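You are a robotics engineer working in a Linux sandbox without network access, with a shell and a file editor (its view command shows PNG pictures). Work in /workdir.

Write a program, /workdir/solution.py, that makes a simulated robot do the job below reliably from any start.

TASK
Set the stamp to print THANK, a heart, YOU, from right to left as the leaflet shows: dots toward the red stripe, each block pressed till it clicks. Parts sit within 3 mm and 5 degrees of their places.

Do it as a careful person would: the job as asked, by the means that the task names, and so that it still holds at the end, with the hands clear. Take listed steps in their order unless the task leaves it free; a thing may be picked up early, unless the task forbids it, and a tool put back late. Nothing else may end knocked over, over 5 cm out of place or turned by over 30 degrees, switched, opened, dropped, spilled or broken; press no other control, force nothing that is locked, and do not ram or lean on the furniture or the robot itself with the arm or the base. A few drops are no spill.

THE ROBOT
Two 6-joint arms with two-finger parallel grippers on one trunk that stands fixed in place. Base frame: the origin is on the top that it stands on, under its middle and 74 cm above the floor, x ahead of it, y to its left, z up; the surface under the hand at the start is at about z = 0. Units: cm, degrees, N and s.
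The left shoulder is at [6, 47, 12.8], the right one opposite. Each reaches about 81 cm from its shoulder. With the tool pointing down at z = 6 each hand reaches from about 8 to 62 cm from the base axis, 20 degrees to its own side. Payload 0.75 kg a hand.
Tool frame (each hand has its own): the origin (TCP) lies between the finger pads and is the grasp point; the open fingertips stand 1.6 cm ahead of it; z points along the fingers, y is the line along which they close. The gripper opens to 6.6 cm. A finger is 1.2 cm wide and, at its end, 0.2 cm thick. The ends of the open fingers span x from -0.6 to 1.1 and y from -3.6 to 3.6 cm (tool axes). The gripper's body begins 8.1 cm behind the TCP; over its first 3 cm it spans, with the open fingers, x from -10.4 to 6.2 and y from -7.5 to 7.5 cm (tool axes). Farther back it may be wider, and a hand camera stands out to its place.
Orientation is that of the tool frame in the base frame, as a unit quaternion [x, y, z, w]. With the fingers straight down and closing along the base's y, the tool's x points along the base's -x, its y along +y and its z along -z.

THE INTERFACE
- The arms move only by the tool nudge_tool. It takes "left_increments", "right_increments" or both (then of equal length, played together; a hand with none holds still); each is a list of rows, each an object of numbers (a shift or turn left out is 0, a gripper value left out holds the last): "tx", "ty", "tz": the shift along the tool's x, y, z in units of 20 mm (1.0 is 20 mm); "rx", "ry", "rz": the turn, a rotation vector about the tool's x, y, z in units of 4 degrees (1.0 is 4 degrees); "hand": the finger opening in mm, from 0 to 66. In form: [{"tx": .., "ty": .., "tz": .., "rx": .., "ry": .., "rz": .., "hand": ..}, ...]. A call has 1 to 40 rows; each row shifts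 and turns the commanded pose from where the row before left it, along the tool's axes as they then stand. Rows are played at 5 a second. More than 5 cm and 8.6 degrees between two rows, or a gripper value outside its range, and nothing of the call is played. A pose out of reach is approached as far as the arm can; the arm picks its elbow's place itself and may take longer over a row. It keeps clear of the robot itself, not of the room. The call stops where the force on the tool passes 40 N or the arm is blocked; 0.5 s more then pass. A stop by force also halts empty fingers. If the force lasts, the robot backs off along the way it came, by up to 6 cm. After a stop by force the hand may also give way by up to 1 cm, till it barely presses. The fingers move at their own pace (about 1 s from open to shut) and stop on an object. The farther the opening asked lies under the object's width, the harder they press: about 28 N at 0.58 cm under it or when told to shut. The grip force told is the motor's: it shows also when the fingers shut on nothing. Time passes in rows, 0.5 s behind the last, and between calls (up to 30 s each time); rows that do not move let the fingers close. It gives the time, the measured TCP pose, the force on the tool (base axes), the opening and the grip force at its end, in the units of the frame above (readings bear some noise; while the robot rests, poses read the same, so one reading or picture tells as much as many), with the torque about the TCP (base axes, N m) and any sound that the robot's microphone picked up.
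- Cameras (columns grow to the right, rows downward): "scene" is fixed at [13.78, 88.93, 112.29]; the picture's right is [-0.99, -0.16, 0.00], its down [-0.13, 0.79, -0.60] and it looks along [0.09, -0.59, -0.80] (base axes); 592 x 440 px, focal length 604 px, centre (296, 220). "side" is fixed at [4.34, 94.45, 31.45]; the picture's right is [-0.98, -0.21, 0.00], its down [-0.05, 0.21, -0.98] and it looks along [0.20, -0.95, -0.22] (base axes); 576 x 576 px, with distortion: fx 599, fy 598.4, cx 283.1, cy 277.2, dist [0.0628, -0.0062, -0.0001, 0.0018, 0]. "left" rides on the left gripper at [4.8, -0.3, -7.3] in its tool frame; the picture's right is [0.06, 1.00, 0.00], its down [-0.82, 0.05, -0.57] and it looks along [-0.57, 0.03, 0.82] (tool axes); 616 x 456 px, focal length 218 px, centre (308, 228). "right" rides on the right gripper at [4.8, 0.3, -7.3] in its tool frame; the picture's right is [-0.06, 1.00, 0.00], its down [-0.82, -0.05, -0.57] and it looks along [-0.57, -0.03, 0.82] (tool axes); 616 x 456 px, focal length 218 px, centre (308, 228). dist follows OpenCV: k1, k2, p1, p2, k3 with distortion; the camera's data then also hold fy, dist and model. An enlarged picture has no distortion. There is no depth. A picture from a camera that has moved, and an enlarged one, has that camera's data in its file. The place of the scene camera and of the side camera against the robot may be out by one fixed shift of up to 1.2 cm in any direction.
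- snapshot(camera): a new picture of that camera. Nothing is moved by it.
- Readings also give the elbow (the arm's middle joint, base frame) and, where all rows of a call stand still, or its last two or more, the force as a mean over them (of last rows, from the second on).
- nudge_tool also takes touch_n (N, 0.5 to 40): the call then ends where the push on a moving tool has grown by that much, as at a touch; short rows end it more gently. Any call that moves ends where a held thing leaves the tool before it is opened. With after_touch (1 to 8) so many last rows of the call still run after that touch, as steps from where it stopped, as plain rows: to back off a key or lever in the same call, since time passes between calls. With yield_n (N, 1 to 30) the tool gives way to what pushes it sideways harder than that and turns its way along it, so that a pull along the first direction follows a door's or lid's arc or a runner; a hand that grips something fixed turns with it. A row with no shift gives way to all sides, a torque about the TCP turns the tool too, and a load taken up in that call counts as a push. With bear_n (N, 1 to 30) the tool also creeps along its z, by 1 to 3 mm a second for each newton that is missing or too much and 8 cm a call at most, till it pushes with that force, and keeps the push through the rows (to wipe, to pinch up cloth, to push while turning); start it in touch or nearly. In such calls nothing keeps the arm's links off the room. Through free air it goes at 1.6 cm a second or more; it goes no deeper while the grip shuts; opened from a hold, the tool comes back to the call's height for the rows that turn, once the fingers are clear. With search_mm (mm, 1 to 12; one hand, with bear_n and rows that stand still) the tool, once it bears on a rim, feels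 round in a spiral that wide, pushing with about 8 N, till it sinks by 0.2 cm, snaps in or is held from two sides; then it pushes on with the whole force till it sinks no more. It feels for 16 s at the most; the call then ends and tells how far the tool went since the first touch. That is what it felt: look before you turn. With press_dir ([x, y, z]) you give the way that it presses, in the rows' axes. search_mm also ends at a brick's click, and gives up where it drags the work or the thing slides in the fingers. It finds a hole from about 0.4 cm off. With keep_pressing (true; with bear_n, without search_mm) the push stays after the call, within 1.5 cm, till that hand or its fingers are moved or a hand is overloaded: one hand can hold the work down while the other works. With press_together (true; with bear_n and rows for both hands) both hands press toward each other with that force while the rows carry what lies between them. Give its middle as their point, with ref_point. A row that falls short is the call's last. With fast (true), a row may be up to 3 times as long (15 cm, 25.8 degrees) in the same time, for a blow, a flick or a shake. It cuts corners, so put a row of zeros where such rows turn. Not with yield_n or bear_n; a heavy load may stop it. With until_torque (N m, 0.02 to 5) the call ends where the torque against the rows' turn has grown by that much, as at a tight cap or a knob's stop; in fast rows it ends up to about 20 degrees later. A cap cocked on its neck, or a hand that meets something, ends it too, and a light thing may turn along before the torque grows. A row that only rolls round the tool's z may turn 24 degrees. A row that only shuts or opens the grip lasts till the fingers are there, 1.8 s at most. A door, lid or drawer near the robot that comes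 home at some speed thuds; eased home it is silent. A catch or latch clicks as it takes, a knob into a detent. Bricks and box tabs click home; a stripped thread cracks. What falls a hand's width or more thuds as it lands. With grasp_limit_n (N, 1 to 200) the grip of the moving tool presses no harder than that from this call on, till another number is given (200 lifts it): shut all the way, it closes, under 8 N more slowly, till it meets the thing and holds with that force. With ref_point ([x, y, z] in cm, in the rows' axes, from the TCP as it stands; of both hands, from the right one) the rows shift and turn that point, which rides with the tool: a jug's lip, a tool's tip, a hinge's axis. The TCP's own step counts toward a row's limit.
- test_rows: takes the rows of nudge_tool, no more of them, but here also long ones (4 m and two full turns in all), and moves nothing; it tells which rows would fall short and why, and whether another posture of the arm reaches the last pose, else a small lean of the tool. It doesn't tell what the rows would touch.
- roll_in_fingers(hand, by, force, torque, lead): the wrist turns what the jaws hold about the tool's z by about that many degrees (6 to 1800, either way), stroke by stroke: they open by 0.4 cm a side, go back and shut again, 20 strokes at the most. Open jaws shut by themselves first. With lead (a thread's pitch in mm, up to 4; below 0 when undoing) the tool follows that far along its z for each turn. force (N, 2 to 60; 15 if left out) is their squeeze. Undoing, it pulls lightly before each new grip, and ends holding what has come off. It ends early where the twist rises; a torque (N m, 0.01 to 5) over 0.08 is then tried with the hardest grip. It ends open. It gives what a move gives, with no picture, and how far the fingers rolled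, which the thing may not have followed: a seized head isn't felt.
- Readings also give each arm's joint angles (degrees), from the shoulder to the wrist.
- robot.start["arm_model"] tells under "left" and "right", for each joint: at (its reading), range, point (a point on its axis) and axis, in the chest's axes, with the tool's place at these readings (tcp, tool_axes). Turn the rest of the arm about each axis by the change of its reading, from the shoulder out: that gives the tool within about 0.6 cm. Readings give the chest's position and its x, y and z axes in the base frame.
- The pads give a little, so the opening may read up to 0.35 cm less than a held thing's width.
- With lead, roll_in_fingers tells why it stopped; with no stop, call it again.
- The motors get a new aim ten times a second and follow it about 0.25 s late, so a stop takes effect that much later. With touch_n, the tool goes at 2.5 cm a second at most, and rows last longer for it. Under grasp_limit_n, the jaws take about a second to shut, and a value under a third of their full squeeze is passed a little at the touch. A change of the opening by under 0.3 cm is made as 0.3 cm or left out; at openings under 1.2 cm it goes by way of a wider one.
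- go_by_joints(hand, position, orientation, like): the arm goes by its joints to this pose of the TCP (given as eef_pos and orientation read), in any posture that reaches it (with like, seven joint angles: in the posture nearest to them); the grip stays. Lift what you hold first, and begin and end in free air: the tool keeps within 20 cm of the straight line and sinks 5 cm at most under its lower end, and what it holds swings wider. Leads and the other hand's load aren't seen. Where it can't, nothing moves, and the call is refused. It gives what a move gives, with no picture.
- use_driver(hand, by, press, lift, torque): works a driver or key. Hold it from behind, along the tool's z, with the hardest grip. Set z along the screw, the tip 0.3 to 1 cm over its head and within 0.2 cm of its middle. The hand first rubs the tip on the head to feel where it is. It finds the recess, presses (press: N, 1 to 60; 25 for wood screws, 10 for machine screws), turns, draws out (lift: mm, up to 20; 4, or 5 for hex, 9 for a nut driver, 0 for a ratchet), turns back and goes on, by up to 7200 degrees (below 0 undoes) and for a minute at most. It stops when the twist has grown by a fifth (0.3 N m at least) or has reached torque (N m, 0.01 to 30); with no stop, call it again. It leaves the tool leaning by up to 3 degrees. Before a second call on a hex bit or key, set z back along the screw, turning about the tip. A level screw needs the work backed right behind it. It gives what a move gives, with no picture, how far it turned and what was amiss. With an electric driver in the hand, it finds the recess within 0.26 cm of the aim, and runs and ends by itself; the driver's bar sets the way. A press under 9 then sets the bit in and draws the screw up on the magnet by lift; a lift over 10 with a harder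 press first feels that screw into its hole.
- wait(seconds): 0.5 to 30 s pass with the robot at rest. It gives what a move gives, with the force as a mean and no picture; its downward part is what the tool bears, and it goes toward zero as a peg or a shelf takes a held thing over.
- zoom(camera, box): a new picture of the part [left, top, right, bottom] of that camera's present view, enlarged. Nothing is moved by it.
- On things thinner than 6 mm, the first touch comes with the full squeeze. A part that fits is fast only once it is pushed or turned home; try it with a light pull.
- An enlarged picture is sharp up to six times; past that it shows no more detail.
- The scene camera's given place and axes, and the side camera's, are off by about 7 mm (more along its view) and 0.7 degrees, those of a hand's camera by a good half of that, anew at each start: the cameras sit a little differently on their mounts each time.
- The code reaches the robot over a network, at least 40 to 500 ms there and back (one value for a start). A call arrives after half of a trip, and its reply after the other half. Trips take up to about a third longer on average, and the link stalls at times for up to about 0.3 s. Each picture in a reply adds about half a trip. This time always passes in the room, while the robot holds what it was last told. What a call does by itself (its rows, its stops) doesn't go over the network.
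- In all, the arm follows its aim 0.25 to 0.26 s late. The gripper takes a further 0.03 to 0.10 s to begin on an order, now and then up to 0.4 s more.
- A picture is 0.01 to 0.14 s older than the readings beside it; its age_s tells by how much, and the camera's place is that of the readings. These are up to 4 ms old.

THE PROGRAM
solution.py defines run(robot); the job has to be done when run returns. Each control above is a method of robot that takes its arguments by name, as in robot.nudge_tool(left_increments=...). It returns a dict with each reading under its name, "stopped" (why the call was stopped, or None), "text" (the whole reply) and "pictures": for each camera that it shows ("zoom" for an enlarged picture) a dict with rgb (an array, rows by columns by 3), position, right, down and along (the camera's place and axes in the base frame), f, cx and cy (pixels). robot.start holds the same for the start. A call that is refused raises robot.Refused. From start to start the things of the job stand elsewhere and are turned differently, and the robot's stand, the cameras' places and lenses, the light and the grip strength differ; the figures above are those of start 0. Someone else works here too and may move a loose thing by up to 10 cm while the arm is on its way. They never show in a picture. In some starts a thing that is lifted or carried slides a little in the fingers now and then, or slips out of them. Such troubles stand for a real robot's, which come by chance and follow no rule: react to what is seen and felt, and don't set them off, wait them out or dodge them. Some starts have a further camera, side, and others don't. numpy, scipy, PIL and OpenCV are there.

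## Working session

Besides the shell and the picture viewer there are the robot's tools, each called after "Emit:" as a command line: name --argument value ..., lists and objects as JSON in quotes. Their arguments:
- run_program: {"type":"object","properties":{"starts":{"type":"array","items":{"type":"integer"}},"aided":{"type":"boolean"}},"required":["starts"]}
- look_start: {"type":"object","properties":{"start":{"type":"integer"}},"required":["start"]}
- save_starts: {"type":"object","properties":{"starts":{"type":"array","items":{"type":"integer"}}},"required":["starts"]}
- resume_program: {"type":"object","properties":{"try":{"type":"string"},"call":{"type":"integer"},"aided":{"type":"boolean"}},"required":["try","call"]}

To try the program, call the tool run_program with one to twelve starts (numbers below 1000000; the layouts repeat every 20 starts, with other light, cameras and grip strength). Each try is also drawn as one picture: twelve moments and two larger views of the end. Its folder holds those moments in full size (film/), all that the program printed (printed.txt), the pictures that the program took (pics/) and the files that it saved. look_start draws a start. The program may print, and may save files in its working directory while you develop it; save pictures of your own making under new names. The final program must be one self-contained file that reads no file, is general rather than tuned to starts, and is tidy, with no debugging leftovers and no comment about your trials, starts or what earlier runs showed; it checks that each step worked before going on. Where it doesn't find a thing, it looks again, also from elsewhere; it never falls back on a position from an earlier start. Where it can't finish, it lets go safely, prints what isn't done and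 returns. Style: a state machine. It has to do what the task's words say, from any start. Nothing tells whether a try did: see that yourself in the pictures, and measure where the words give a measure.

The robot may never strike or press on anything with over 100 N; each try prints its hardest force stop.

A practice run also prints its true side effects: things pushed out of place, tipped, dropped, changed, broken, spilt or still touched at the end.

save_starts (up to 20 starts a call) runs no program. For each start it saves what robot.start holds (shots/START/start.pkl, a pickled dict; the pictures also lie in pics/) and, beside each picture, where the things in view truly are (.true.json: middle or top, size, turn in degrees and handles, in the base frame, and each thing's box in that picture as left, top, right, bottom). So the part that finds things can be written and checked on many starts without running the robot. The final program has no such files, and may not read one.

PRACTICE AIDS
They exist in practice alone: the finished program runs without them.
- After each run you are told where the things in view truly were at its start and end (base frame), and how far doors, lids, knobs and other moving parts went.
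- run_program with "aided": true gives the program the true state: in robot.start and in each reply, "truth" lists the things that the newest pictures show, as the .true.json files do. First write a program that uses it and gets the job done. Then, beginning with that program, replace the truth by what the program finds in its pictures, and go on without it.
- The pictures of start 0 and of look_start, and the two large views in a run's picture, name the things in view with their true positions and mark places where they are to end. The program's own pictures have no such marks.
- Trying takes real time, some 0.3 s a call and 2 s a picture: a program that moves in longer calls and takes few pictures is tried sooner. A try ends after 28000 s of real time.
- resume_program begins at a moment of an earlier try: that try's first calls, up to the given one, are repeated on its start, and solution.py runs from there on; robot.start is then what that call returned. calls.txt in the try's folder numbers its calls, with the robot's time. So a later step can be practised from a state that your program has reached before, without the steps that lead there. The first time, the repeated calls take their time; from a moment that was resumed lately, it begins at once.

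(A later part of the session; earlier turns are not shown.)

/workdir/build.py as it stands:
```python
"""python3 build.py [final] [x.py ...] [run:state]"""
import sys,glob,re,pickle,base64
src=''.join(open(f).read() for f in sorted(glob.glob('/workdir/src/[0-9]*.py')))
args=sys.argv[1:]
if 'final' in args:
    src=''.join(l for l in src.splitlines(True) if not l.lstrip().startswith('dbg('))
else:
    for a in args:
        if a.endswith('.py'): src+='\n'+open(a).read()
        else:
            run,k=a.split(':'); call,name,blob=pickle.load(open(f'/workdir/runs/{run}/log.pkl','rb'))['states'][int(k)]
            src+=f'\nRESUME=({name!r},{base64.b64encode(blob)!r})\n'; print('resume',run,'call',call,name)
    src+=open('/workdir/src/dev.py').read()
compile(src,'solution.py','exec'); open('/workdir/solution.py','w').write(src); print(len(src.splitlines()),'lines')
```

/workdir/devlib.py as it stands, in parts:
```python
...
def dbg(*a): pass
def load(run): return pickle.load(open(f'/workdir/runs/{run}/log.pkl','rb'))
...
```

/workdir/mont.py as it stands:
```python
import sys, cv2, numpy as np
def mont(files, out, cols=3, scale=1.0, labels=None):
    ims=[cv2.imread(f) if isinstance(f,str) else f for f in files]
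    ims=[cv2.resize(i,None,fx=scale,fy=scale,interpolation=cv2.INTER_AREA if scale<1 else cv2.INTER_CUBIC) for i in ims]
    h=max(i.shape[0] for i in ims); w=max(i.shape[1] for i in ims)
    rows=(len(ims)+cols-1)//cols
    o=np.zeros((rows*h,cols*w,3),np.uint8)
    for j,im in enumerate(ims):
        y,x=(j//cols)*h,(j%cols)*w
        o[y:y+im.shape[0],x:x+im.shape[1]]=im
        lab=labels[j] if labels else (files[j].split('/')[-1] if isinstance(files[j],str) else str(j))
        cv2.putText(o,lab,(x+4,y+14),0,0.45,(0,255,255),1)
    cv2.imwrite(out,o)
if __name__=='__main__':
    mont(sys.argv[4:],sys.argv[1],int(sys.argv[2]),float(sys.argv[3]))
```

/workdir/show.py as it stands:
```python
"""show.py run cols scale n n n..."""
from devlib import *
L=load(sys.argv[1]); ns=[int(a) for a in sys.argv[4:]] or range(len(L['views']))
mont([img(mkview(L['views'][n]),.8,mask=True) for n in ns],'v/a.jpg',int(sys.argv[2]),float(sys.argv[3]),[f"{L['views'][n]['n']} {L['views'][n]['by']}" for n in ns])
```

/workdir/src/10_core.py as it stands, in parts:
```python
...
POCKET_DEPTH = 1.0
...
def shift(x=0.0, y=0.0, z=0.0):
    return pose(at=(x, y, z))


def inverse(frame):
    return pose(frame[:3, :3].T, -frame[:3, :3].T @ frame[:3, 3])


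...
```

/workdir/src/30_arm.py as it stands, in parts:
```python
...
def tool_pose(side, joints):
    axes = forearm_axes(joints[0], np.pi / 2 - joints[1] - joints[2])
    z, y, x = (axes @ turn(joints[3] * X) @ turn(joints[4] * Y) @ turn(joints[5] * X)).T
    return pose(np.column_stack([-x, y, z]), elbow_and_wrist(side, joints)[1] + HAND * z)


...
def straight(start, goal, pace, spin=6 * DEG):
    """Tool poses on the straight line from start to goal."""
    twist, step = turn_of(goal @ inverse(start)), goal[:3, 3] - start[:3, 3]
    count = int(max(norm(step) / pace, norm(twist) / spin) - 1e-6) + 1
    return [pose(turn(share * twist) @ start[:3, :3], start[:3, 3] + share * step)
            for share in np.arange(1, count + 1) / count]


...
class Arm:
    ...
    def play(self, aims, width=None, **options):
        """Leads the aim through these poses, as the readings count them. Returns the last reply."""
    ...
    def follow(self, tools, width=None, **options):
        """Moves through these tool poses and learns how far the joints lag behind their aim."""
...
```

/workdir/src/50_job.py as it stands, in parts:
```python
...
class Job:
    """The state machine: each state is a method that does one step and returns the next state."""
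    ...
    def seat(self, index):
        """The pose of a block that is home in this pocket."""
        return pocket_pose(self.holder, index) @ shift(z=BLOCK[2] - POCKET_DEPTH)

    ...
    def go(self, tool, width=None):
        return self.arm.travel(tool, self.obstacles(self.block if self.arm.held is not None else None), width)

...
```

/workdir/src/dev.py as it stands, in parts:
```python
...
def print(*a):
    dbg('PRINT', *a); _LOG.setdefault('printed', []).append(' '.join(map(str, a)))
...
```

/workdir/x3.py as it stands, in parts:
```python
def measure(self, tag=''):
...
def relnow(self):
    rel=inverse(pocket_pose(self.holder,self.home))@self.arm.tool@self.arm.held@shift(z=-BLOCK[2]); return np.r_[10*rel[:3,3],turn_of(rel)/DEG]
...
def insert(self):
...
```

View /workdir/start0/pics/000_scene.png

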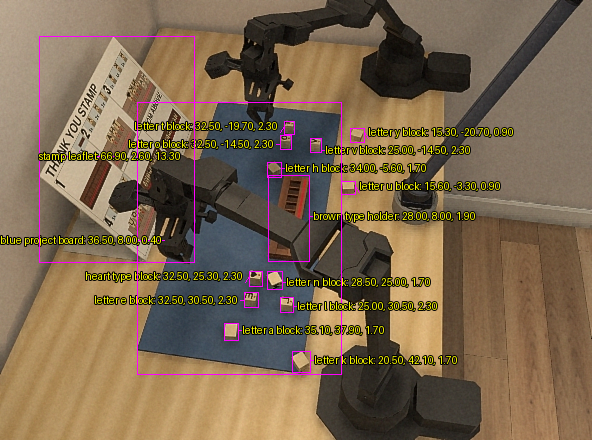

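```bash
cd /workdir && ls runs && ls runs/008* && tail -60 runs/008*/dev.txt | cut -c1-220
```

```text
002_start9
003_start9
004_start13
004_start3
004_start9
005_start1
005_start18
005_start3
005_start9
006_start0
006_start1
006_start3
006_start9
007_start3
008_start3
calls.txt
dev.txt
film
film.png
log.pkl
pics
printed.txt
solution.py
[55 491s] out view 17 holder [17.33 -2.87  3.  ] [ -0.02   0.5  -90.91] held [ 0.25 -0.    1.78] 0.84 | rel mm [ 3.18 -0.4   0.79] [-0.66 -1.29  0.01] | zoom [ 3.57 -0.49  0.77]
[56 494s]    hover [ 0.11  0.14  1.64  0.16 -0.1   0.2 ] q err [ 0.06 -0.1   0.07  0.21 -0.01  0.15]
[57 495s]    hover [ 0.76 -1.42  1.73 -0.17  0.22 -0.28] q err [ 0.12  0.22 -0.38 -0.27  0.32 -0.02]
[58 497s]    hover [ 0.89 -1.92  1.62 -0.12 -0.57 -0.16] q err [-0.12 -0.25  0.26  0.05 -0.59 -0.31]
[59 499s]    hover [-0.06 -1.17  1.44 -0.17 -0.11  0.19] q err [ 0.05 -0.16  0.1  -0.14 -0.1   0.3 ]
[60 500s] (0, -0.1) down [-1.11 -0.68  0.54 -0.02  0.06  0.21] [0.9 1.1 4.2]
[61 501s] (0, -0.1) down [-0.79 -0.8  -0.56 -0.03  0.06  0.23] [ 1.9 -0.4  8.8]
[62 502s] (0, -0.1) down [-0.57 -0.65 -1.32  0.05 -0.01  0.24] [ 2.1 -0.9 12.1]
[64 502s] in view 19 holder [17.31 -2.86  2.96] [ -0.25   0.78 -90.89] held [ 0.25 -0.    1.78] 0.84 | rel mm [-0.18 -0.48 -1.14] [ 0.33 -0.17  0.11] | zoom [ 0.25 -0.44 -1.11]
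[67 503s] out view 21 holder [17.27 -3.1   3.01] [ -0.12   0.6  -91.11] held [ 0.25 -0.    1.77] 0.83 | rel mm [ 1.96 -0.87  0.47] [-0.25 -1.15  0.24] | zoom [ 2.33 -0.92  0.5 ]
[68 505s]    hover [-0.21  1.57  2.13  0.19  0.34  0.02] q err [ 0.07  0.11 -0.12  0.09  0.39  0.05]
[69 507s]    hover [ 0.7   0.48  2.28  0.07 -0.31  0.15] q err [-0.09 -0.12  0.24  0.18 -0.38 -0.04]
[70 508s] (0.05, 0.05) down [ 0.05  0.32 -0.03  0.13 -0.21  0.19] [2.  1.  3.6]
[71 509s] (0.05, 0.05) down [-0.23  0.13 -2.35  0.11 -0.2   0.06] [1.2 0.8 3.4]
[72 510s] (0.05, 0.05) down [-0.5   0.02 -5.37  0.09 -0.19  0.1 ] [1.6 0.7 2.9]
[74 510s] in view 23 holder [17.25 -3.07  2.99] [ -0.1    0.59 -91.09] held [ 0.25 -0.    1.76] 0.65 | rel mm [ 0.17  0.28 -5.26] [-0.26  0.06  0.21] | zoom [ 0.28  0.17 -5.35]
[77 511s] out view 25 holder [17.14 -3.66  2.99] [ -0.02   0.49 -91.22] held [ 0.26 -0.    1.73] 0.9 | rel mm [ 0.62 -0.29 -1.4 ] [-0.59 -0.52  0.13] | zoom [ 0.9  -0.33 -1.29]
[78 513s]    hover [-1.23 -1.6   1.23 -0.17 -0.17  0.02] q err [-0.13 -0.28  0.23 -0.13 -0.16 -0.04]
[79 515s]    hover [ 0.09 -0.26  2.98 -0.09 -0.12  0.17] q err [ 0.09  0.08  0.09 -0.05 -0.31  0.29]
[80 517s]    hover [-0.49  0.08  2.35  0.3   0.17  0.05] q err [-0.07  0.17 -0.16  0.27  0.23 -0.16]
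[81 519s]    hover [-0.39 -0.24  2.45 -0.11  0.05  0.18] q err [ 0.11  0.06  0.02 -0.12 -0.06  0.35]
[82 521s]    hover [-0.79 -0.32  1.82  0.09 -0.24 -0.14] q err [-0.08 -0.21  0.26  0.16 -0.25 -0.3 ]
[83 522s] (-0.05, -0.05) down [-0.88 -0.37  0.21  0.08 -0.24 -0.12] [0.8 0.3 5.6]
[84 522s] (-0.05, -0.05) down [-0.36 -0.48 -2.9  -0.03 -0.32 -0.07] [1.5 1.5 3.3]
[85 523s] (-0.05, -0.05) down [-0.51 -0.63 -5.1   0.03 -0.23 -0.12] [0.6 1.2 3.2]
[87 523s] in view 27 holder [17.1  -3.62  2.97] [ -0.01   0.52 -91.21] held [ 0.2  -0.02  1.79] 0.81 | rel mm [-0.9   0.06 -6.03] [ 0.52  0.8  -0.38] | zoom [-0.57  0.03 -6.04]
[90 525s] out view 29 holder [16.96 -4.2   3.  ] [ -0.03   0.46 -91.5 ] held [ 0.26 -0.    1.73] 0.9 | rel mm [ 0.5  -0.55 -1.94] [-1.19 -1.5   0.45] | zoom [ 0.79 -0.51 -1.93]
[91 527s]    hover [-0.41 -1.01  2.18 -0.14  0.26 -0.05] q err [-0.04  0.14 -0.15 -0.24  0.22  0.03]
[92 529s]    hover [ 0.5   1.39  1.55  0.19 -0.22  0.03] q err [ 0.07 -0.14  0.08  0.28 -0.11 -0.04]
[93 531s]    hover [ 0.83 -0.24  1.37  0.01  0.1   0.13] q err [ 0.    0.15 -0.34 -0.01  0.3   0.14]
[94 532s]    hover [ 0.06 -0.25  2.41 -0.13  0.09 -0.06] q err [ 0.06  0.1  -0.04 -0.17 -0.    0.09]
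[95 534s]    hover [ 0.31  0.5   1.65  0.2  -0.21  0.11] q err [-0.07 -0.11  0.07  0.28 -0.11 -0.1 ]
[96 535s] (0, 0) down [-0.38  0.4  -0.28  0.19 -0.2  -0.02] [1.7 1.  3.8]
[97 536s] (0, 0) down [-0.38  0.11 -3.14 -0.01 -0.21  0.09] [0.5 0.2 4.5]
[98 537s] (0, 0) down [-0.14 -0.28 -5.41  0.06 -0.28  0.12] [0.6 1.7 3.9]
[100 537s] in view 31 holder [16.96 -4.2   2.99] [ -0.23   0.72 -91.51] held [ 0.21 -0.02  1.78] 0.81 | rel mm [-0.79  0.68 -5.95] [ 1.68  0.33 -0.78] | zoom [-0.41  0.65 -5.82]
[103 538s] out view 33 holder [16.89 -4.76  3.  ] [ -0.05   0.51 -91.98] held [ 0.27 -0.    1.72] 0.92 | rel mm [ 0.63 -0.34 -1.58] [ 0.42 -2.23 -0.21] | zoom [ 0.95 -0.27 -1.55]
[104 540s]    hover [-0.08  0.29  2.84  0.05 -0.01  0.02] q err [ 0.01  0.06  0.11  0.06 -0.16 -0.  ]
[105 542s]    hover [ 0.4  -0.81  0.91 -0.11 -0.16 -0.29] q err [-0.06 -0.13 -0.06 -0.09  0.01 -0.3 ]
[106 544s]    hover [ 0.69  0.03  1.43 -0.11 -0.18 -0.05] q err [ 0.07 -0.09 -0.01 -0.07 -0.11  0.06]
[107 546s]    hover [-1.12  0.01  2.99  0.1   0.39  0.28] q err [-0.05  0.2  -0.04 -0.    0.24  0.24]
[108 548s]    hover [-0.34 -0.11  2.5  -0.09 -0.17 -0.32] q err [ 0.01 -0.13  0.28 -0.06 -0.34 -0.28]
[109 549s] down [-0.08 -0.8   0.38 -0.11  0.   -0.43] [1.4 1.1 4. ] 2.28
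[110 550s] down [-0.36 -0.88 -0.25 -0.13  0.17 -0.5 ] [1.  1.5 9.8] 2.28
[111 550s] down [-0.1  -0.92 -3.93 -0.08  0.1  -0.44] [0.2 0.8 4.2] 2.28
[112 551s] down [ 0.01 -0.96 -7.25 -0.18  0.02 -0.48] [-0.7  0.7  4. ] 2.28
[113 552s] down [-0.05 -0.86 -8.04 -0.12  0.11 -0.38] [ 0.6  1.9 10.9] 2.28
[114 553s] down [-0.22 -0.75 -8.24 -0.05  0.19 -0.37] [ 1.   2.  16.3] 2.28
[116 553s] in view 35 holder [16.85 -4.75  2.97] [ -0.07   0.55 -92.11] held [ 0.26 -0.    1.73] 0.7 | rel mm [-0.2  -0.26 -7.95] [-0.7   0.34  0.17] | zoom [ 0.14 -0.29 -7.9 ]
[117 554s]   < nudge_tool None ['heard: snap']
[117 554s] down [-0.17 -0.15 -8.79 -0.67  0.5   0.15] [ 0.1 -1.3 17.9] 2.28
[118 555s] down [-0.51 -0.02 -9.17 -0.52  0.67  0.26] [ 0.9 -3.7 20.7] 2.31
[119 556s] down [ -1.46  -0.21 -10.94  -0.56   1.     0.3 ] [-1.5 -4.8 21.7] 2.31
[120 557s] down [ -2.03  -0.05 -12.68  -0.59   1.16   0.33] [-0.1 -3.  21.5] 2.31
[122 557s] in view 37 holder [16.84 -4.67  2.94] [ -0.01   0.52 -92.08] held [0.4  0.   1.36] 0.68 | rel mm [ 0.07  0.06 -8.89] [-0.5   0.23 -0.03] | zoom [ 0.16 -0.01 -9.  ]
[123 558s] down [ -0.67  -0.01 -10.45  -0.39   0.39  -0.02] [-0.7 -3.2 22.3] 2.31
[124 559s] down [ -0.98  -0.01 -10.99  -0.48   0.46  -0.01] [-1.  -3.3 27. ] 2.31
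[125 560s] down [ -1.15  -0.06 -11.12  -0.5    0.62  -0.  ] [-1.2 -4.3 33.1] 2.28
[126 560s] down [ -1.41   0.12 -11.18  -0.33   0.63   0.09] [-1.9 -5.3 37.1] 2.28
[128 560s] in view 39 holder [16.84 -4.61  2.94] [ -0.03   0.54 -92.03] held [0.49 0.01 1.12] 0.64 | rel mm [ 0.14  0.1  -8.82] [-0.43  0.37  0.03] | zoom [ 0.4   0.05 -8.82]
```

```bash
cd /workdir && python3 - <<'E'
from devlib import *
L=load('008_start3')
n,k,r=L['calls'][116]; print(r.keys()); print(r['text'])
E
cat > x4.py <<'E'
exec(open('/workdir/x3.py').read().split('def insert')[0]) if False else None
E
python3 - <<'E'
s=open('/workdir/x3.py').read().split('def insert')[0]
s+='''def insert(self):
    arm=self.arm; self.blocks=[b for b in self.blocks if b.letter]
    goal=lambda h,x=0,y=0: shift(z=POCKET_DEPTH+h)@self.seat(self.home)@shift(x,y)@inverse(arm.held)
    assert self.go(goal(3)); measure(self,'high')
    for off,force in (((.2,0),6),((0,.2),6),((-.15,-.15),6),((.15,-.15),20)):
        arm.follow(straight(arm.tool,goal(2.5),.5)); measure(self,'high')
        arm.follow(straight(arm.tool,goal(1.0,*off),.5)); dbg('  ',relnow(self))
        arm.follow(straight(arm.tool,goal(.25,*off),.3)); measure(self,'low')
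        r=arm.play([arm.aim]*2,bear_n=force,search_mm=4); dbg(off,'search',relnow(self),arm.force)
        measure(self,'in')
        arm.aim=tool_pose(arm.side,arm.motors+arm.lag); arm.ways=np.zeros(6)
        arm.play([arm.aim]); dbg('  still',relnow(self),arm.force)
        if force<10:
            arm.follow(straight(arm.tool,shift(z=1.5)@arm.tool,.3)); measure(self,'out')
Job.insert=insert
'''
open('/workdir/x4.py','w').write(s)
E
python3 build.py x4.py 006_start3:51
```

```text
dict_keys(['stopped', 'text', 'clock', 'left_eef_pos', 'left_orientation', 'left_contact_force', 'left_ft_torque', 'left_gripper_width', 'left_gripper_force', 'left_joint angles', 'left_elbow', 'right_eef_pos', 'right_orientation', 'right_contact_force', 'right_ft_torque', 'right_gripper_width', 'right_gripper_force', 'right_joint angles', 'right_elbow', "right joints allow a turn about the tool's z of", 'chest position', 'chest axes', 'heard'])
clock: 554.1
left_eef_pos: [31.62, 42.19, 24.61]
left_orientation: [0.01, 0.999, -0.04, 0.003]
left_contact_force: [-0.1, -0.7, 0.7]
left_ft_torque: [0.0, -0.01, -0.02]
left_gripper_width: 6.6
left_gripper_force: 0.1
left_joint angles: [7.2, -19.2, 0.0, 106.5, 4.5, 91.9, 6.1]
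left_elbow: [1.8, 47.51, 43.09]
right_eef_pos: [16.25, -13.11, 5.78]
right_orientation: [-0.654, 0.754, 0.037, -0.035]
right_contact_force: [0.1, -1.3, 17.9]
right_ft_torque: [-0.49, -0.02, 0.0]
right_gripper_width: 2.28
right_gripper_force: 26.4
right_joint angles: [70.0, 8.7, 0.0, 113.3, 6.5, 59.6, -15.2]
right_elbow: [9.6, -37.21, 41.58]
right joints allow a turn about the tool's z of: [190.0, -160.0]
chest position: [-0.02, 0.01, 12.79]
chest axes: [[1.0, 0.0, 0.0001], [0.0, 1.0, -0.0001], [-0.0001, 0.0001, 1.0]]
heard: snap
resume 006_start3 call 252 insert
1547 lines
```

Emit:
resume_program --try "006_start3" --call 252 --aided true

```text
start 3: the program ran to its end; ended at 526 s after 57 calls; force stops 0; side effects: type holder is still touched; type t is still touched; picture: runs/009_start3/film.png
truly, at the start (base frame, cm): letter a block middle [22.5, 25.7, 2.3], turned -90.0 degrees; heart type block middle [22.5, 15.3, 2.3], turned -90.0 degrees; letter k block middle [5.0, 24.4, 0.9], turned -180.0 degrees; letter n block middle [6.0, 8.0, 0.9], turned -158.0 degrees; letter h block middle [26.5, -14.3, 1.7], turned -10.0 degrees; letter o block middle [26.9, -26.7, 1.7], turned 12.0 degrees; letter t block middle [29.1, -32.8, 1.7], turned 91.0 degrees; letter u block middle [17.6, -20.2, 1.7], turned -58.0 degrees; letter y block middle [10.6, -29.0, 1.7], turned -176.0 degrees; blue project board middle [26.5, -2.0, 0.4], turned -90.0 degrees; stamp leaflet middle [56.7, -3.9, 13.3], turned -94.0 degrees; brown type holder middle [18.0, -2.0, 1.9], turned -90.0 degrees; letter e block middle [22.5, 20.5, 2.3], turned -90.0 degrees; letter v block middle [15.0, -24.5, 2.3], turned -90.0 degrees; letter l block middle [15.0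, 20.5, 2.3], turned -90.0 degrees
truly, at the end (base frame, cm): letter a block middle [22.5, 25.7, 2.3], turned -90.0 degrees; heart type block middle [22.5, 15.3, 2.3], turned -90.0 degrees; letter k block middle [5.0, 24.4, 0.9], turned -180.0 degrees; letter n block middle [6.0, 8.0, 0.9], turned -158.0 degrees; letter h block middle [26.5, -14.3, 1.7], turned -13.0 degrees; letter o block middle [26.9, -26.7, 1.7], turned 12.0 degrees; letter t block middle [16.9, -11.5, 4.1], turned -68.0 degrees; letter u block middle [17.6, -20.2, 1.7], turned -64.0 degrees; letter y block middle [10.6, -29.0, 1.7], turned -176.0 degrees; brown type holder middle [17.6, -2.9, 1.9], turned -90.0 degrees; letter v block middle [15.0, -24.5, 2.3], turned -90.0 degrees; blue project board middle [26.5, -2.0, 0.4], turned -90.0 degrees; letter l block middle [15.0, 20.5, 2.3], turned -90.0 degrees; letter e block middle [22.5, 20.5, 2.3], turned -90.0 degrees; stamp leaflet middle [56.7, -3.9, 13.3], turned -94.0 degrees
real 122 cpu 1 views 32
```

```bash
cd /workdir && cut -c1-420 runs/009*/dev.txt
```

```text
[0 0s] == 0 insert
[4 435s] high view 1 holder [17.57 -2.04  3.04] [ -0.09   0.52 -90.24] held [ 0.25 -0.01  1.84] 0.97 | rel mm [-0.67  4.02 28.24] [ 0.69 -1.3   0.39] | zoom [ 0.02  4.24 28.55]
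[7 437s] high view 3 holder [17.6  -2.02  3.02] [ -0.2    0.61 -90.26] held [ 0.24 -0.01  1.84] 0.92 | rel mm [-1.57  0.76 25.99] [ 0.45  0.06 -0.02] | zoom [-0.95  0.85 26.31]
[8 439s]    [ 0.91 -2.37 11.05 -0.02  0.19  0.08]
[11 441s] low view 5 holder [17.57 -2.02  2.97] [ -0.07   0.53 -90.26] held [ 0.24 -0.01  1.8 ] 0.84 | rel mm [3.68 0.37 3.54] [-0.23 -1.    0.22] | zoom [4.08 0.38 3.59]
[12 456s]   < nudge_tool stopped in row 2 (right hand): it sank and bears again, or is held from two sides; the commanded pose is now the measured one ['the right tool went since the first touch: [-0.13, 0.71, -0.88]', 'stopped in row 2 (right hand): it sank and bears again, or is held from two sides; the commanded pose is now the measured one']
[12 456s] (0.2, 0) search [-3.79 -0.63 -8.44  0.55 -0.98  0.12] [ 0.2 -0.4  0.8]
[14 456s] in view 7 holder [17.54 -2.27  2.95] [ -0.07   0.52 -90.41] held [ 0.21 -0.12  1.75] 0.29 | rel mm [-6.41  1.14 -7.87] [ 1.56 -1.85 -0.57] | zoom [-6.68  1.05 -7.81]
[15 457s]   still [-6.44  1.15 -7.82  1.58 -1.71 -0.69] [ 0.6 -0.5  0.3]
[18 459s] out view 9 holder [17.52 -2.33  3.01] [ -0.05   0.55 -90.6 ] held [ 0.2  -0.15  1.78] 0.38 | rel mm [-5.36  2.43  5.37] [ 4.38 -2.48 -2.64] | zoom [-4.9   2.34  5.41]
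[21 461s] high view 11 holder [17.57 -2.33  3.03] [ -0.09   0.41 -90.56] held [ 0.2  -0.15  1.78] 0.24 | rel mm [-1.15 -1.3  24.92] [-0.02 -0.01 -0.05] | zoom [-0.47 -0.07 24.88]
[22 463s]    [-0.31  2.11 10.47 -0.2   0.11  0.16]
[25 464s] low view 13 holder [17.54 -2.28  3.  ] [ -0.1    0.41 -90.56] held [ 0.19 -0.15  1.79] 0.37 | rel mm [-0.41  3.12  3.09] [-0.03  0.03 -0.04] | zoom [-0.12  3.15  3.19]
[26 482s]   < nudge_tool stopped in row 2 (right hand): it sank and bears again, or is held from two sides; the commanded pose is now the measured one ['the right tool went since the first touch: [-0.14, -0.06, -0.51]', 'stopped in row 2 (right hand): it sank and bears again, or is held from two sides; the commanded pose is now the measured one']
[26 482s] (0, 0.2) search [ -1.36   0.92 -10.23   0.72   1.22   0.42] [0.5 0.1 0.4]
[28 482s] in view 15 holder [17.4  -2.76  2.98] [  0.03   0.37 -90.03] held [ 0.24 -0.18  1.76] 0.33 | rel mm [-5.56  2.1  -9.81] [ 1.56  0.17 -0.42] | zoom [-5.38  2.07 -9.72]
[29 483s]   still [-5.51  2.1  -9.74  1.61  0.26 -0.45] [-0.2 -0.1  0.2]
[32 485s] out view 17 holder [17.28 -2.99  2.98] [ -0.09   0.43 -90.  ] held [ 0.24 -0.18  1.76] 0.32 | rel mm [-6.05  2.36  2.61] [ 1.6  -0.3  -0.83] | zoom [-5.89  2.38  2.58]
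[35 487s] high view 19 holder [17.32 -3.04  3.03] [ -0.02   0.33 -89.99] held [ 0.24 -0.18  1.76] 0.22 | rel mm [-0.59 -0.85 24.61] [-0.08  0.22  0.22] | zoom [ 0.18  0.34 24.39]
[36 489s]    [-3.66 -0.55 11.51  0.17  0.4  -0.06]
[39 491s] low view 21 holder [17.29 -2.98  2.98] [ -0.1    0.44 -89.98] held [ 0.24 -0.19  1.76] 0.32 | rel mm [-1.21 -0.83  2.45] [-0.03 -0.11  0.08] | zoom [-1.03 -0.49  1.93]
[40 509s]   < nudge_tool None ['the right tool went since the first touch: [-0.26, 0.3, -0.33]']
[40 509s] (-0.15, -0.15) search [-4.61 -4.62 -7.22  0.4   0.2   0.49] [4.  0.9 7.8]
[42 509s] in view 23 holder [17.2  -2.96  2.99] [  0.05   0.36 -90.18] held [ 0.28 -0.25  1.71] 0.38 | rel mm [-3.87 -2.55 -6.76] [ 0.76  0.4  -0.99] | zoom [-3.79 -2.59 -6.76]
[43 510s]   still [-4.05 -2.81 -6.77  0.82  0.41 -1.  ] [4.2 1.1 7.2]
[46 512s] out view 25 holder [17.22 -2.97  3.  ] [ -0.31   0.66 -90.23] held [ 0.28 -0.25  1.71] 0.38 | rel mm [  0.43 -11.09  -0.26] [ 0.53 -0.94 -0.63] | zoom [  0.57 -11.01  -0.13]
[49 514s] high view 27 holder [17.25 -3.04  3.04] [ -0.03   0.35 -90.26] held [ 0.28 -0.25  1.71] 0.13 | rel mm [-2.02 -3.36 24.97] [-0.53  0.11  0.24] | zoom [-1.32 -2.32 24.96]
[50 516s]    [-0.92 -0.21 11.83  0.12  0.37  0.31]
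[53 518s] low view 29 holder [17.2  -2.99  2.98] [ -0.11   0.37 -90.19] held [ 0.28 -0.25  1.71] 0.39 | rel mm [ 2.28 -1.95  3.21] [-0.15 -0.05 -0.5 ] | zoom [ 2.61 -1.59  2.79]
[54 525s]   < nudge_tool stopped in row 2 (right hand): it sank and bears again, or is held from two sides; the commanded pose is now the measured one ['the right tool went since the first touch: [-0.34, 0.54, -0.93]', 'stopped in row 2 (right hand): it sank and bears again, or is held from two sides; the commanded pose is now the measured one']
[54 525s] (0.15, -0.15) search [ -4.01  -5.29 -14.2    1.92   0.83  -1.27] [0.1 0.  2.9]
[56 525s] in view 31 holder [17.16 -2.91  2.95] [ -0.04   0.45 -90.26] held [ 0.23 -0.22  1.72] 0.31 | rel mm [ -3.88  -5.33 -14.34] [1.86 0.65 2.93] | zoom [ -3.87  -5.37 -14.29]
[57 526s]   still [ -3.77  -5.14 -13.75   2.     0.75   2.83] [ 0.4 -0.1  0.8]
```

```bash
cd /workdir && python3 show.py 009_start3 4 0.6 5 7 9 13 15 23 29 31
```

```text
(no output)
```

View /workdir/v/a.jpg

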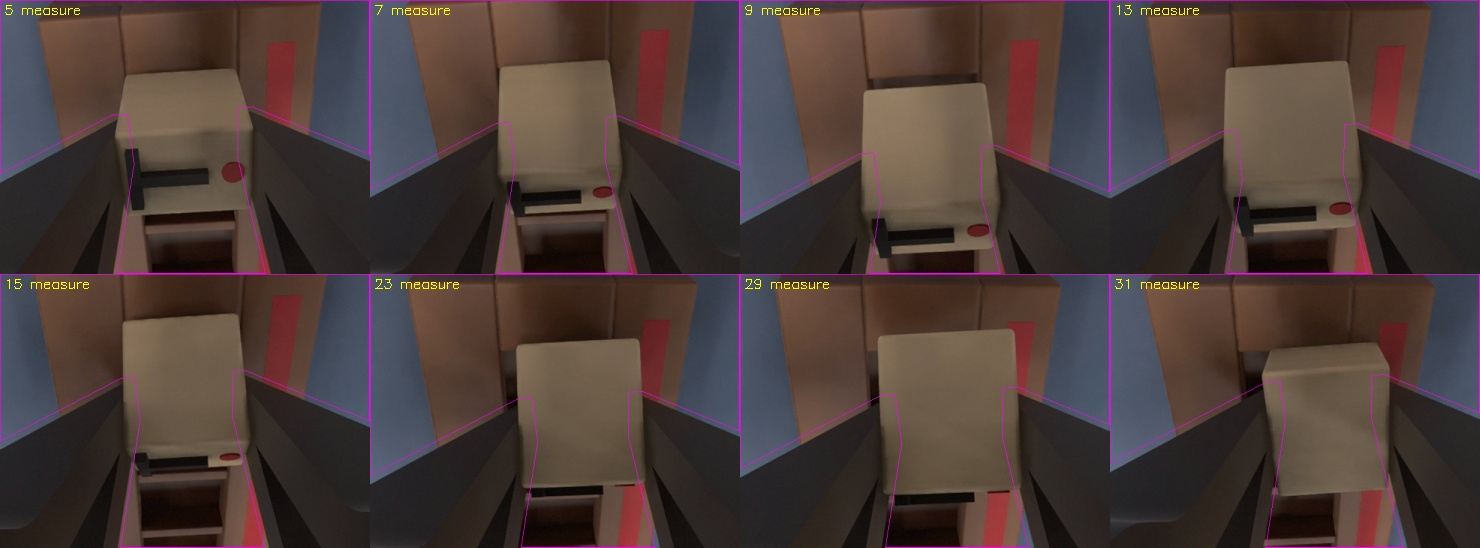

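```bash
cd /workdir; tail -32 runs/007*/solution.py >/dev/null; awk '/^def measure/,/^RESUME/' runs/007*/solution.py | cut -c1-200 | head -50; cut -c1-200 runs/007*/dev.txt | head -70
```

```text
def measure(self, tag=''):
    arm=self.arm; at=self.seat(self.home)[:3,3]
    v=arm.look(); f=self.note_holder_held(v)
    self.holder=f.pose
    z=arm.look(at+.6*Z,6); b=fit_block(z,arm.tool@arm.held,slack=.1); held=inverse(arm.tool)@b.pose
    h=fit_holder(z,self.holder,[block_box(b.pose)]+self.set_boxes(),(8,5,3))
    rel=inverse(pocket_pose(self.holder,self.home))@b.pose@shift(z=-BLOCK[2]); rel2=inverse(pocket_pose(h.pose,self.home))@b.pose@shift(z=-BLOCK[2])
    dbg(tag,'view',z.n,'holder',f.pose[:3,3],f.share,f.count,'held',held[:3,3],b.share,'| rel mm',10*rel[:3,3],turn_of(rel)/DEG,'| zoom',10*rel2[:3,3],turn_of(rel2)/DEG,h.share,h.count)
    arm.held=held
    return rel
def note_holder_held(self,v):
    return fit_holder(v,self.holder,[block_box(self.arm.tool@self.arm.held)]+self.set_boxes())
Job.note_holder_held=note_holder_held
def insert(self):
    arm=self.arm; self.blocks=[b for b in self.blocks if b.letter]
    goal=lambda h: shift(z=POCKET_DEPTH+h)@self.seat(self.home)@inverse(arm.held)
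    assert self.go(goal(3)); measure(self,'high')
    arm.follow(straight(arm.tool,goal(.8),.5)); measure(self,'low')
    for name,d in (('x',X),('y',Y),('z',Z)):
        for sg in (1,-1):
            out=[]
            for i in range(14):
                t=arm.tool; arm.play([shift(*(sg*.06*d))@arm.aim]); out.append((arm.tool-t)[:3,3]*10)
            out=np.array(out); dbg(name,sg,'\n',out.T)
    measure(self,'after')
    # joint-wise
    for j in range(6):
        for sg in (1,-1):
            out=[]
            for i in range(8):
                m=arm.motors; q=joints_for(arm.side,arm.aim); q[j]+=sg*(.12 if j in (0,3,4) else .2)*DEG
                arm.play([tool_pose(arm.side,q)]); out.append((arm.motors-m)/DEG)
            out=np.array(out); dbg('joint',j,sg,out[:,j],'others',np.abs(np.delete(out,j,1)).max(0),'lag',(joints_for(arm.side,arm.aim)-arm.motors)/DEG)
    measure(self,'after')
    for i in range(3):
        t=arm.tool; arm.take_readings(self.robot.wait(seconds=3)); dbg('creep',(arm.tool-t)[:3,3]*10)
Job.insert=insert

RESUME=('insert',b'gASVDRkAAAAAAAB9lCiMAWSUfZQojAZob2xkZXKUjBZudW1weS5fY29yZS5tdWx0aWFycmF5lIwMX3JlY29uc3RydWN0lJOUjAVudW1weZSMB25kYXJyYXmUk5RLAIWUQwFilIeUUpQoSwFLBEsEhpRoB4wFZHR5cGWUk5SMAmY4lImIh5RSl
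[0 0s] == 0 insert
[4 436s] high view 1 holder [17.58 -2.03  3.02] 0.99 381 held [ 0.25 -0.01  1.83] 0.93 | rel mm [-0.5   4.79 28.27] [ 0.63 -1.59  0.13] | zoom [ 0.18  4.93 28.62] [ 0.4  -1.71  0.12] 0.79 52
[7 438s] low view 3 holder [17.58 -2.03  3.  ] 0.99 393 held [ 0.24 -0.01  1.8 ] 0.82 | rel mm [-1.93 -0.65  9.65] [ 0.34 -0.56  0.23] | zoom [-1.33 -0.61  9.75] [ 0.06 -0.63  0.22] 0.78 47
[21 450s] x 1 
 [[-0.45 -0.   -0.2   0.    0.    0.3   0.9   0.13  0.1   0.79  0.2   0.9   0.1   0.32]
 [ 0.02 -0.2  -0.1  -0.1  -0.13 -0.   -0.64 -0.3  -0.   -0.41 -0.1  -0.44  0.1  -0.1 ]
 [-0.21 -0.2  -0.2  -0.1  -0.42 -0.   -0.51 -0.18 -0.   -0.5   0.1  -0.52  0.1  -0.59]]
[35 462s] x -1 
 [[ 0.5   0.1   0.07 -0.1   0.   -0.02  0.   -0.51 -0.1  -0.5  -1.43 -0.09 -0.22 -0.2 ]
 [-0.2   0.1   0.38  0.1   0.    0.22  0.    0.41 -0.    0.21  0.66 -0.12  0.23 -0.  ]
 [ 0.    0.1   0.06 -0.    0.   -0.09  0.   -0.01 -0.1   0.1   0.03 -0.11  0.01 -0.2 ]]
[49 474s] y 1 
 [[-1.39 -0.08  0.   -0.19 -0.8  -0.   -0.16 -0.04  0.31 -0.   -0.13  0.29 -0.2  -0.13]
 [ 0.08 -0.22  0.   -0.2   0.41  0.1   0.11  0.2   0.4   0.2   1.01  0.61  0.2   0.91]
 [-0.21 -0.01  0.    0.   -0.   -0.    0.21 -0.02 -0.4   0.1  -0.12  0.09  0.1  -0.22]]
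[63 485s] y -1 
 [[-0.2   0.06  0.   -0.1   0.   -0.1  -0.   -0.01 -0.06 -0.59  0.   -0.06 -0.03 -0.16]
 [ 0.3   0.1   0.1   0.    0.    0.   -0.   -0.21 -0.4  -0.94 -0.1  -0.94 -0.21 -0.8 ]
 [ 0.09 -0.01  0.1   0.    0.    0.   -0.1  -0.3  -0.08 -1.1   0.   -1.09 -0.11 -0.37]]
[77 497s] z 1 
 [[ 0.02  0.    0.01 -0.1  -0.44  0.1  -0.05  0.   -0.22  0.11  0.06  0.01 -0.26  0.01]
 [-0.3  -0.1  -0.1  -0.1  -1.05 -0.   -0.39  0.   -0.87  0.   -0.72  0.   -0.52  0.  ]
 [ 0.51  0.    0.3   0.    0.19 -0.    1.11  0.1   0.16  0.2   1.    0.2   0.5   0.2 ]]
[91 509s] z -1 
 [[ 0.1   0.   -0.02  0.14  0.1   0.07  0.16  0.    0.16  0.24  0.    0.15 -0.    0.38]
 [ 0.1   0.1   0.43  0.42  0.1   0.38  0.75 -0.1   0.55  0.49  0.    0.5  -0.    0.22]
 [ 0.2   0.1   0.01 -0.    0.1   0.06  0.22  0.    0.02 -0.33  0.   -0.12 -0.1   0.01]]
[93 509s] after view 5 holder [17.55 -2.01  2.98] 0.99 398 held [ 0.24 -0.01  1.8 ] 0.85 | rel mm [-1.6  -3.14  7.12] [-0.06 -0.76  0.54] | zoom [-1.06 -3.05  7.38] [-0.49 -0.87  0.5 ] 0.74 45
[101 516s] joint 0 1 [ 0.05 -0.01  0.01  0.08 -0.03  0.04  0.25  0.2 ] others [0.08 0.14 0.11 0.15 0.14] lag [ 0.25 -0.25  0.45  0.62 -0.28 -0.48]
[109 523s] joint 0 -1 [ 0.    0.   -0.    0.   -0.01 -0.11 -0.16 -0.09] others [0.07 0.11 0.   0.06 0.08] lag [-0.33 -0.31  0.5   0.63 -0.29 -0.42]
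[117 530s] joint 1 1 [ 0.01 -0.   -0.01  0.36  0.07  0.26  0.1   0.03] others [0.08 0.09 0.18 0.27 0.18] lag [-0.26  0.46  0.39  0.66 -0.27 -0.64]
[125 536s] joint 1 -1 [-0.09  0.08  0.02  0.    0.    0.   -0.11 -0.04] others [0.03 0.14 0.07 0.26 0.21] lag [-0.19 -1.    0.32  0.6  -0.2  -0.38]
[133 543s] joint 2 1 [-0.01  0.1   0.32  0.05  0.3   0.08  0.01  0.22] others [0.09 0.21 0.18 0.32 0.19] lag [-0.13 -0.35  0.85  0.41  0.15 -0.19]
[141 550s] joint 2 -1 [ 0.08 -0.08  0.08  0.01 -0.09 -0.2  -0.19 -0.08] others [0.06 0.1  0.12 0.35 0.21] lag [-0.1  -0.39 -0.27  0.43 -0.03 -0.21]
[149 557s] joint 3 1 [-0.01 -0.05 -0.   -0.    0.34  0.06 -0.    0.34] others [0.04 0.1  0.16 0.18 0.16] lag [-0.08 -0.33  0.01  0.71 -0.3  -0.48]
[157 563s] joint 3 -1 [ 0.12 -0.   -0.   -0.   -0.22 -0.17  0.   -0.48] others [0.07 0.08 0.08 0.47 0.15] lag [-0.07 -0.37  0.1   0.5  -0.31 -0.32]
[165 570s] joint 4 1 [-0.08 -0.11  0.24 -0.18  0.02  0.82  0.01  0.01] others [0.04 0.07 0.11 0.06 0.06] lag [-0.04 -0.33  0.11  0.59 -0.07 -0.29]
[173 577s] joint 4 -1 [ 0.02 -0.11 -0.28  0.01  0.02 -0.12 -0.51  0.25] others [0.06 0.11 0.14 0.12 0.09] lag [-0.04 -0.36  0.24  0.45 -0.32 -0.28]
[181 584s] joint 5 1 [0.01 0.28 0.01 0.15 0.15 0.24 0.32 0.08] others [0.03 0.07 0.09 0.05 0.14] lag [-0.04 -0.31  0.25  0.49 -0.2   0.08]
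[189 590s] joint 5 -1 [ 0.01 -0.01  0.    0.   -0.01  0.   -1.21  0.1 ] others [0.06 0.07 0.14 0.33 0.41] lag [-0.04 -0.34  0.32  0.56  0.05 -0.39]
[191 590s] after view 7 holder [17.58 -1.97  2.99] 0.97 390 held [ 0.25 -0.    1.79] 0.86 | rel mm [-0.   -3.57  5.53] [-0.49 -0.76  0.58] | zoom [ 0.21 -3.52  5.58] [-0.84 -0.77  0.56] 0.73 43
[192 594s] creep [-0.1  -0.25  0.05]
[193 598s] creep [-0.  -0.1 -0.1]
[194 602s] creep [0. 0. 0.]
```

```bash
cd /workdir && python3 - <<'E'
s=open('/workdir/x3.py').read().split('def insert')[0]
s+='''def insert(self):
    arm=self.arm; self.blocks=[b for b in self.blocks if b.letter]
    goal=lambda h,x=0,y=0: shift(z=POCKET_DEPTH+h+.5)@self.seat(self.home)@shift(x,y)@inverse(arm.held)
    assert self.go(goal(3)); measure(self,'high')
    rng=np.random.default_rng(1)
    for gain,step in ((1,.35),(.6,.35),(.6,.25),(.35,.35)):
        for rep in range(5):
            arm.follow(straight(arm.tool,goal(4,*rng.uniform(-.3,.3,2)),.8))
            arm.follow(straight(arm.tool,goal(2.6),.5))
            out=[relnow(self)[:3]]
            for i,h in enumerate(np.arange(2.6-step,-.1,-step)):
                lag=arm.lag; arm.follow([goal(h)]); arm.lag=lag+(gain if i else 1)*(arm.lag-lag); out.append(relnow(self)[:3]-(0,0,10*h+5))
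            out=np.array(out); dbg(gain,step,'x',np.round(out[:,0],1),'y',np.round(out[:,1],1),'z',np.round(out[-3:,2],1))
Job.insert=insert
'''
open('/workdir/x4.py','w').write(s)
E
python3 build.py x4.py 006_start3:51
```

```text
resume 006_start3 call 252 insert
1546 lines
```

Emit:
resume_program --try "006_start3" --call 252

```text
start 3: the program ran to its end; ended at 663 s after 199 calls; force stops 0; side effects: type t is still touched; picture: runs/010_start3/film.png
truly, at the start (base frame, cm): letter a block middle [22.5, 25.7, 2.3], turned -90.0 degrees; heart type block middle [22.5, 15.3, 2.3], turned -90.0 degrees; letter k block middle [5.0, 24.4, 0.9], turned -180.0 degrees; letter n block middle [6.0, 8.0, 0.9], turned -158.0 degrees; letter h block middle [26.5, -14.3, 1.7], turned -10.0 degrees; letter o block middle [26.9, -26.7, 1.7], turned 12.0 degrees; letter t block middle [29.1, -32.8, 1.7], turned 91.0 degrees; letter u block middle [17.6, -20.2, 1.7], turned -58.0 degrees; letter y block middle [10.6, -29.0, 1.7], turned -176.0 degrees; blue project board middle [26.5, -2.0, 0.4], turned -90.0 degrees; stamp leaflet middle [56.7, -3.9, 13.3], turned -94.0 degrees; brown type holder middle [18.0, -2.0, 1.9], turned -90.0 degrees; letter e block middle [22.5, 20.5, 2.3], turned -90.0 degrees; letter v block middle [15.0, -24.5, 2.3], turned -90.0 degrees; letter l block middle [15.0, 20.5, 2.3], turned -90.0 degrees
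truly, at the end (base frame, cm): letter a block middle [22.5, 25.7, 2.3], turned -90.0 degrees; heart type block middle [22.5, 15.3, 2.3], turned -90.0 degrees; letter k block middle [5.0, 24.4, 0.9], turned -180.0 degrees; letter n block middle [6.0, 8.0, 0.9], turned -158.0 degrees; letter h block middle [26.5, -14.3, 1.7], turned -10.0 degrees; letter o block middle [26.9, -26.7, 1.7], turned 12.0 degrees; letter t block middle [18.0, -10.9, 5.1], turned -90.0 degrees; letter u block middle [17.6, -20.2, 1.7], turned -57.0 degrees; letter y block middle [10.6, -29.0, 1.7], turned -176.0 degrees; brown type holder middle [18.0, -2.0, 1.9], turned -90.0 degrees; blue project board middle [26.5, -2.0, 0.4], turned -90.0 degrees; letter v block middle [15.0, -24.5, 2.3], turned -90.0 degrees; letter l block middle [15.0, 20.5, 2.3], turned -90.0 degrees; letter e block middle [22.5, 20.5, 2.3], turned -90.0 degrees; stamp leaflet middle [56.7, -3.9, 13.3], turned -94.0 degrees
real 186 cpu 1 views 2
```

```bash
cd /workdir && cut -c1-220 runs/010*/dev.txt
```

```text
[0 0s] == 0 insert
[4 435s] high view 1 holder [17.57 -2.04  3.04] [ -0.16   0.58 -90.24] held [ 0.24 -0.01  1.84] 0.96 | rel mm [-0.9   4.2  33.27] [ 1.21 -1.47  0.21] | zoom [-0.2   4.37 33.66]
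[13 446s] 1 0.35 x [-0.8 -0.6  0.7 -0.2  0.2 -0.3  1.4 -0.7] y [ 0.1  0.7  0.2  0.5 -0.9 -1.5 -0.   0.4] z [-0.1 -0.9 -0.2]
[22 457s] 1 0.35 x [-2.1 -0.9 -0.3  0.6  0.2 -0.6  0.6  1.4] y [-1.5 -0.5 -0.1  0.7 -0.3 -0.7  0.5 -0.2] z [ 0.2 -1.1 -0.2]
[31 467s] 1 0.35 x [-2.  -0.3  0.1  0.6  0.2 -1.2  1.1 -1.3] y [ 0.8 -0.  -0.3 -0.5  0.7  0.4 -1.2  0.8] z [ 0.7 -1.5  0.9]
[40 478s] 1 0.35 x [-1.9 -1.1 -0.1 -0.1  0.8 -0.7 -0.  -0.1] y [ 0.1  0.6 -1.4  0.1  0.4 -0.9 -0.1  0.5] z [-0.7  0.4 -0.2]
[49 488s] 1 0.35 x [-1.2 -0.8 -0.4  0.   0.4  0.2  0.8 -0.7] y [-0.9 -0.2 -0.6  0.   0.7  0.1 -1.2  1.2] z [-0.3 -1.8  1.6]
[58 499s] 0.6 0.35 x [-1.9 -1.  -0.9 -0.2  0.3  0.1 -0.2 -0.5] y [-0.4 -0.3 -1.5 -0.4  0.1 -0.4  0.2 -0.1] z [-0.4  1.  -0.4]
[67 510s] 0.6 0.35 x [-2.7  0.2  0.1 -0.5 -0.2  0.3 -0.1  1.3] y [ 0.3  0.  -0.  -0.1 -0.5 -0.2 -0.5 -1. ] z [-0.2 -0.2 -0.4]
[76 520s] 0.6 0.35 x [-3.4 -0.4  0.3  0.2 -0.1  0.2 -0.1 -0.3] y [-0.7 -0.5  1.3  0.6 -1.3  0.6  0.4 -0.2] z [ 0.2 -0.   0.2]
[85 531s] 0.6 0.35 x [-2.4 -0.4  0.   0.7 -0.2 -0.5 -0.4 -0.7] y [-0.1 -0.  -0.9  0.2  0.5 -0.3 -0.8 -0.1] z [ 0.3  0.4 -0.1]
[94 541s] 0.6 0.35 x [-2.5 -0.4  0.3  0.   0.  -0.  -0.4  0.4] y [-1.4  0.  -0.4  0.4  0.4  0.5 -0.7 -1.2] z [ 0.  -0.1 -0.3]
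[106 555s] 0.6 0.25 x [-2.4 -0.3  0.8 -0.8 -0.  -0.3 -1.  -0.   0.8 -0.3  0.4] y [-0.8 -0.5 -0.1 -0.4 -0.1 -0.5 -0.6 -0.5 -0.8  1.2  2.1] z [-1.5  0.7 -0. ]
[118 569s] 0.6 0.25 x [-2.  -0.9  0.5  0.1 -0.3 -0.7 -0.2  0.8 -0.4  0.3 -0.5] y [ 0.5 -0.9 -0.7 -0.6 -0.4  0.4 -0.3 -0.3 -0.2  0.7  0. ] z [-1.3  0.2  0.9]
[130 583s] 0.6 0.25 x [-0.7 -1.4 -0.6  0.3 -0.2  0.1 -0.6  0.3  0.2 -1.5 -0.3] y [ 1.8 -0.9 -1.4  0.3 -0.1  0.6 -0.  -0.7  1.   0.2 -0.3] z [-0.2  0.5 -0.4]
[142 596s] 0.6 0.25 x [-1.6 -0.3 -0.2  0.2 -0.2 -0.3 -0.5  0.7  0.1  0.2  0.8] y [-0.5  0.9 -0.2 -0.9 -1.  -0.1 -0.7 -1.1 -0.5  1.3 -0.4] z [-0.3  1.1 -0.7]
[154 610s] 0.6 0.25 x [-1.6 -1.   0.3  0.4 -0.4  0.  -0.1 -0.4 -0.4 -0.3  1.2] y [ 2.3  0.2 -1.7 -0.9 -0.5  0.  -0.  -0.  -0.2 -0.  -0.7] z [-0.3  0.3 -0.9]
[163 621s] 0.35 0.35 x [-2.2 -0.8 -0.2 -0.   0.6 -0.5  0.3  0.7] y [-0.  -0.7  0.5  0.3  0.2  0.3 -0.4 -0.3] z [-0.2  0.  -0.6]
[172 631s] 0.35 0.35 x [-2.4 -0.3 -0.4 -0.4 -0.3 -0.3 -0.1 -0.4] y [ 2.1 -0.7  0.1 -0.3  0.2 -0.3 -1.  -0.8] z [ 0.1 -0.1 -0.2]
[181 642s] 0.35 0.35 x [-2.2 -0.3  0.   0.4 -0.2  0.6  0.5 -0.8] y [-0.5  0.9 -0.8 -0.3 -0.2  0.3 -0.4 -0.7] z [-1.1 -0.5  0.3]
[190 653s] 0.35 0.35 x [-1.1 -1.1 -0.9  0.4  0.3 -0.4 -0.1 -0.5] y [ 0.3 -1.3 -0.6  1.  -0.6  0.3  0.1 -0.3] z [-0.4  0.8  0.2]
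[199 663s] 0.35 0.35 x [-2.  -0.5 -0.2  0.2 -0.6 -0.2 -0.3  0.8] y [-0.4 -0.5  0.4  0.4 -0.5 -0.7 -0.5 -0.1] z [-0.1 -0.2 -0.8]
```

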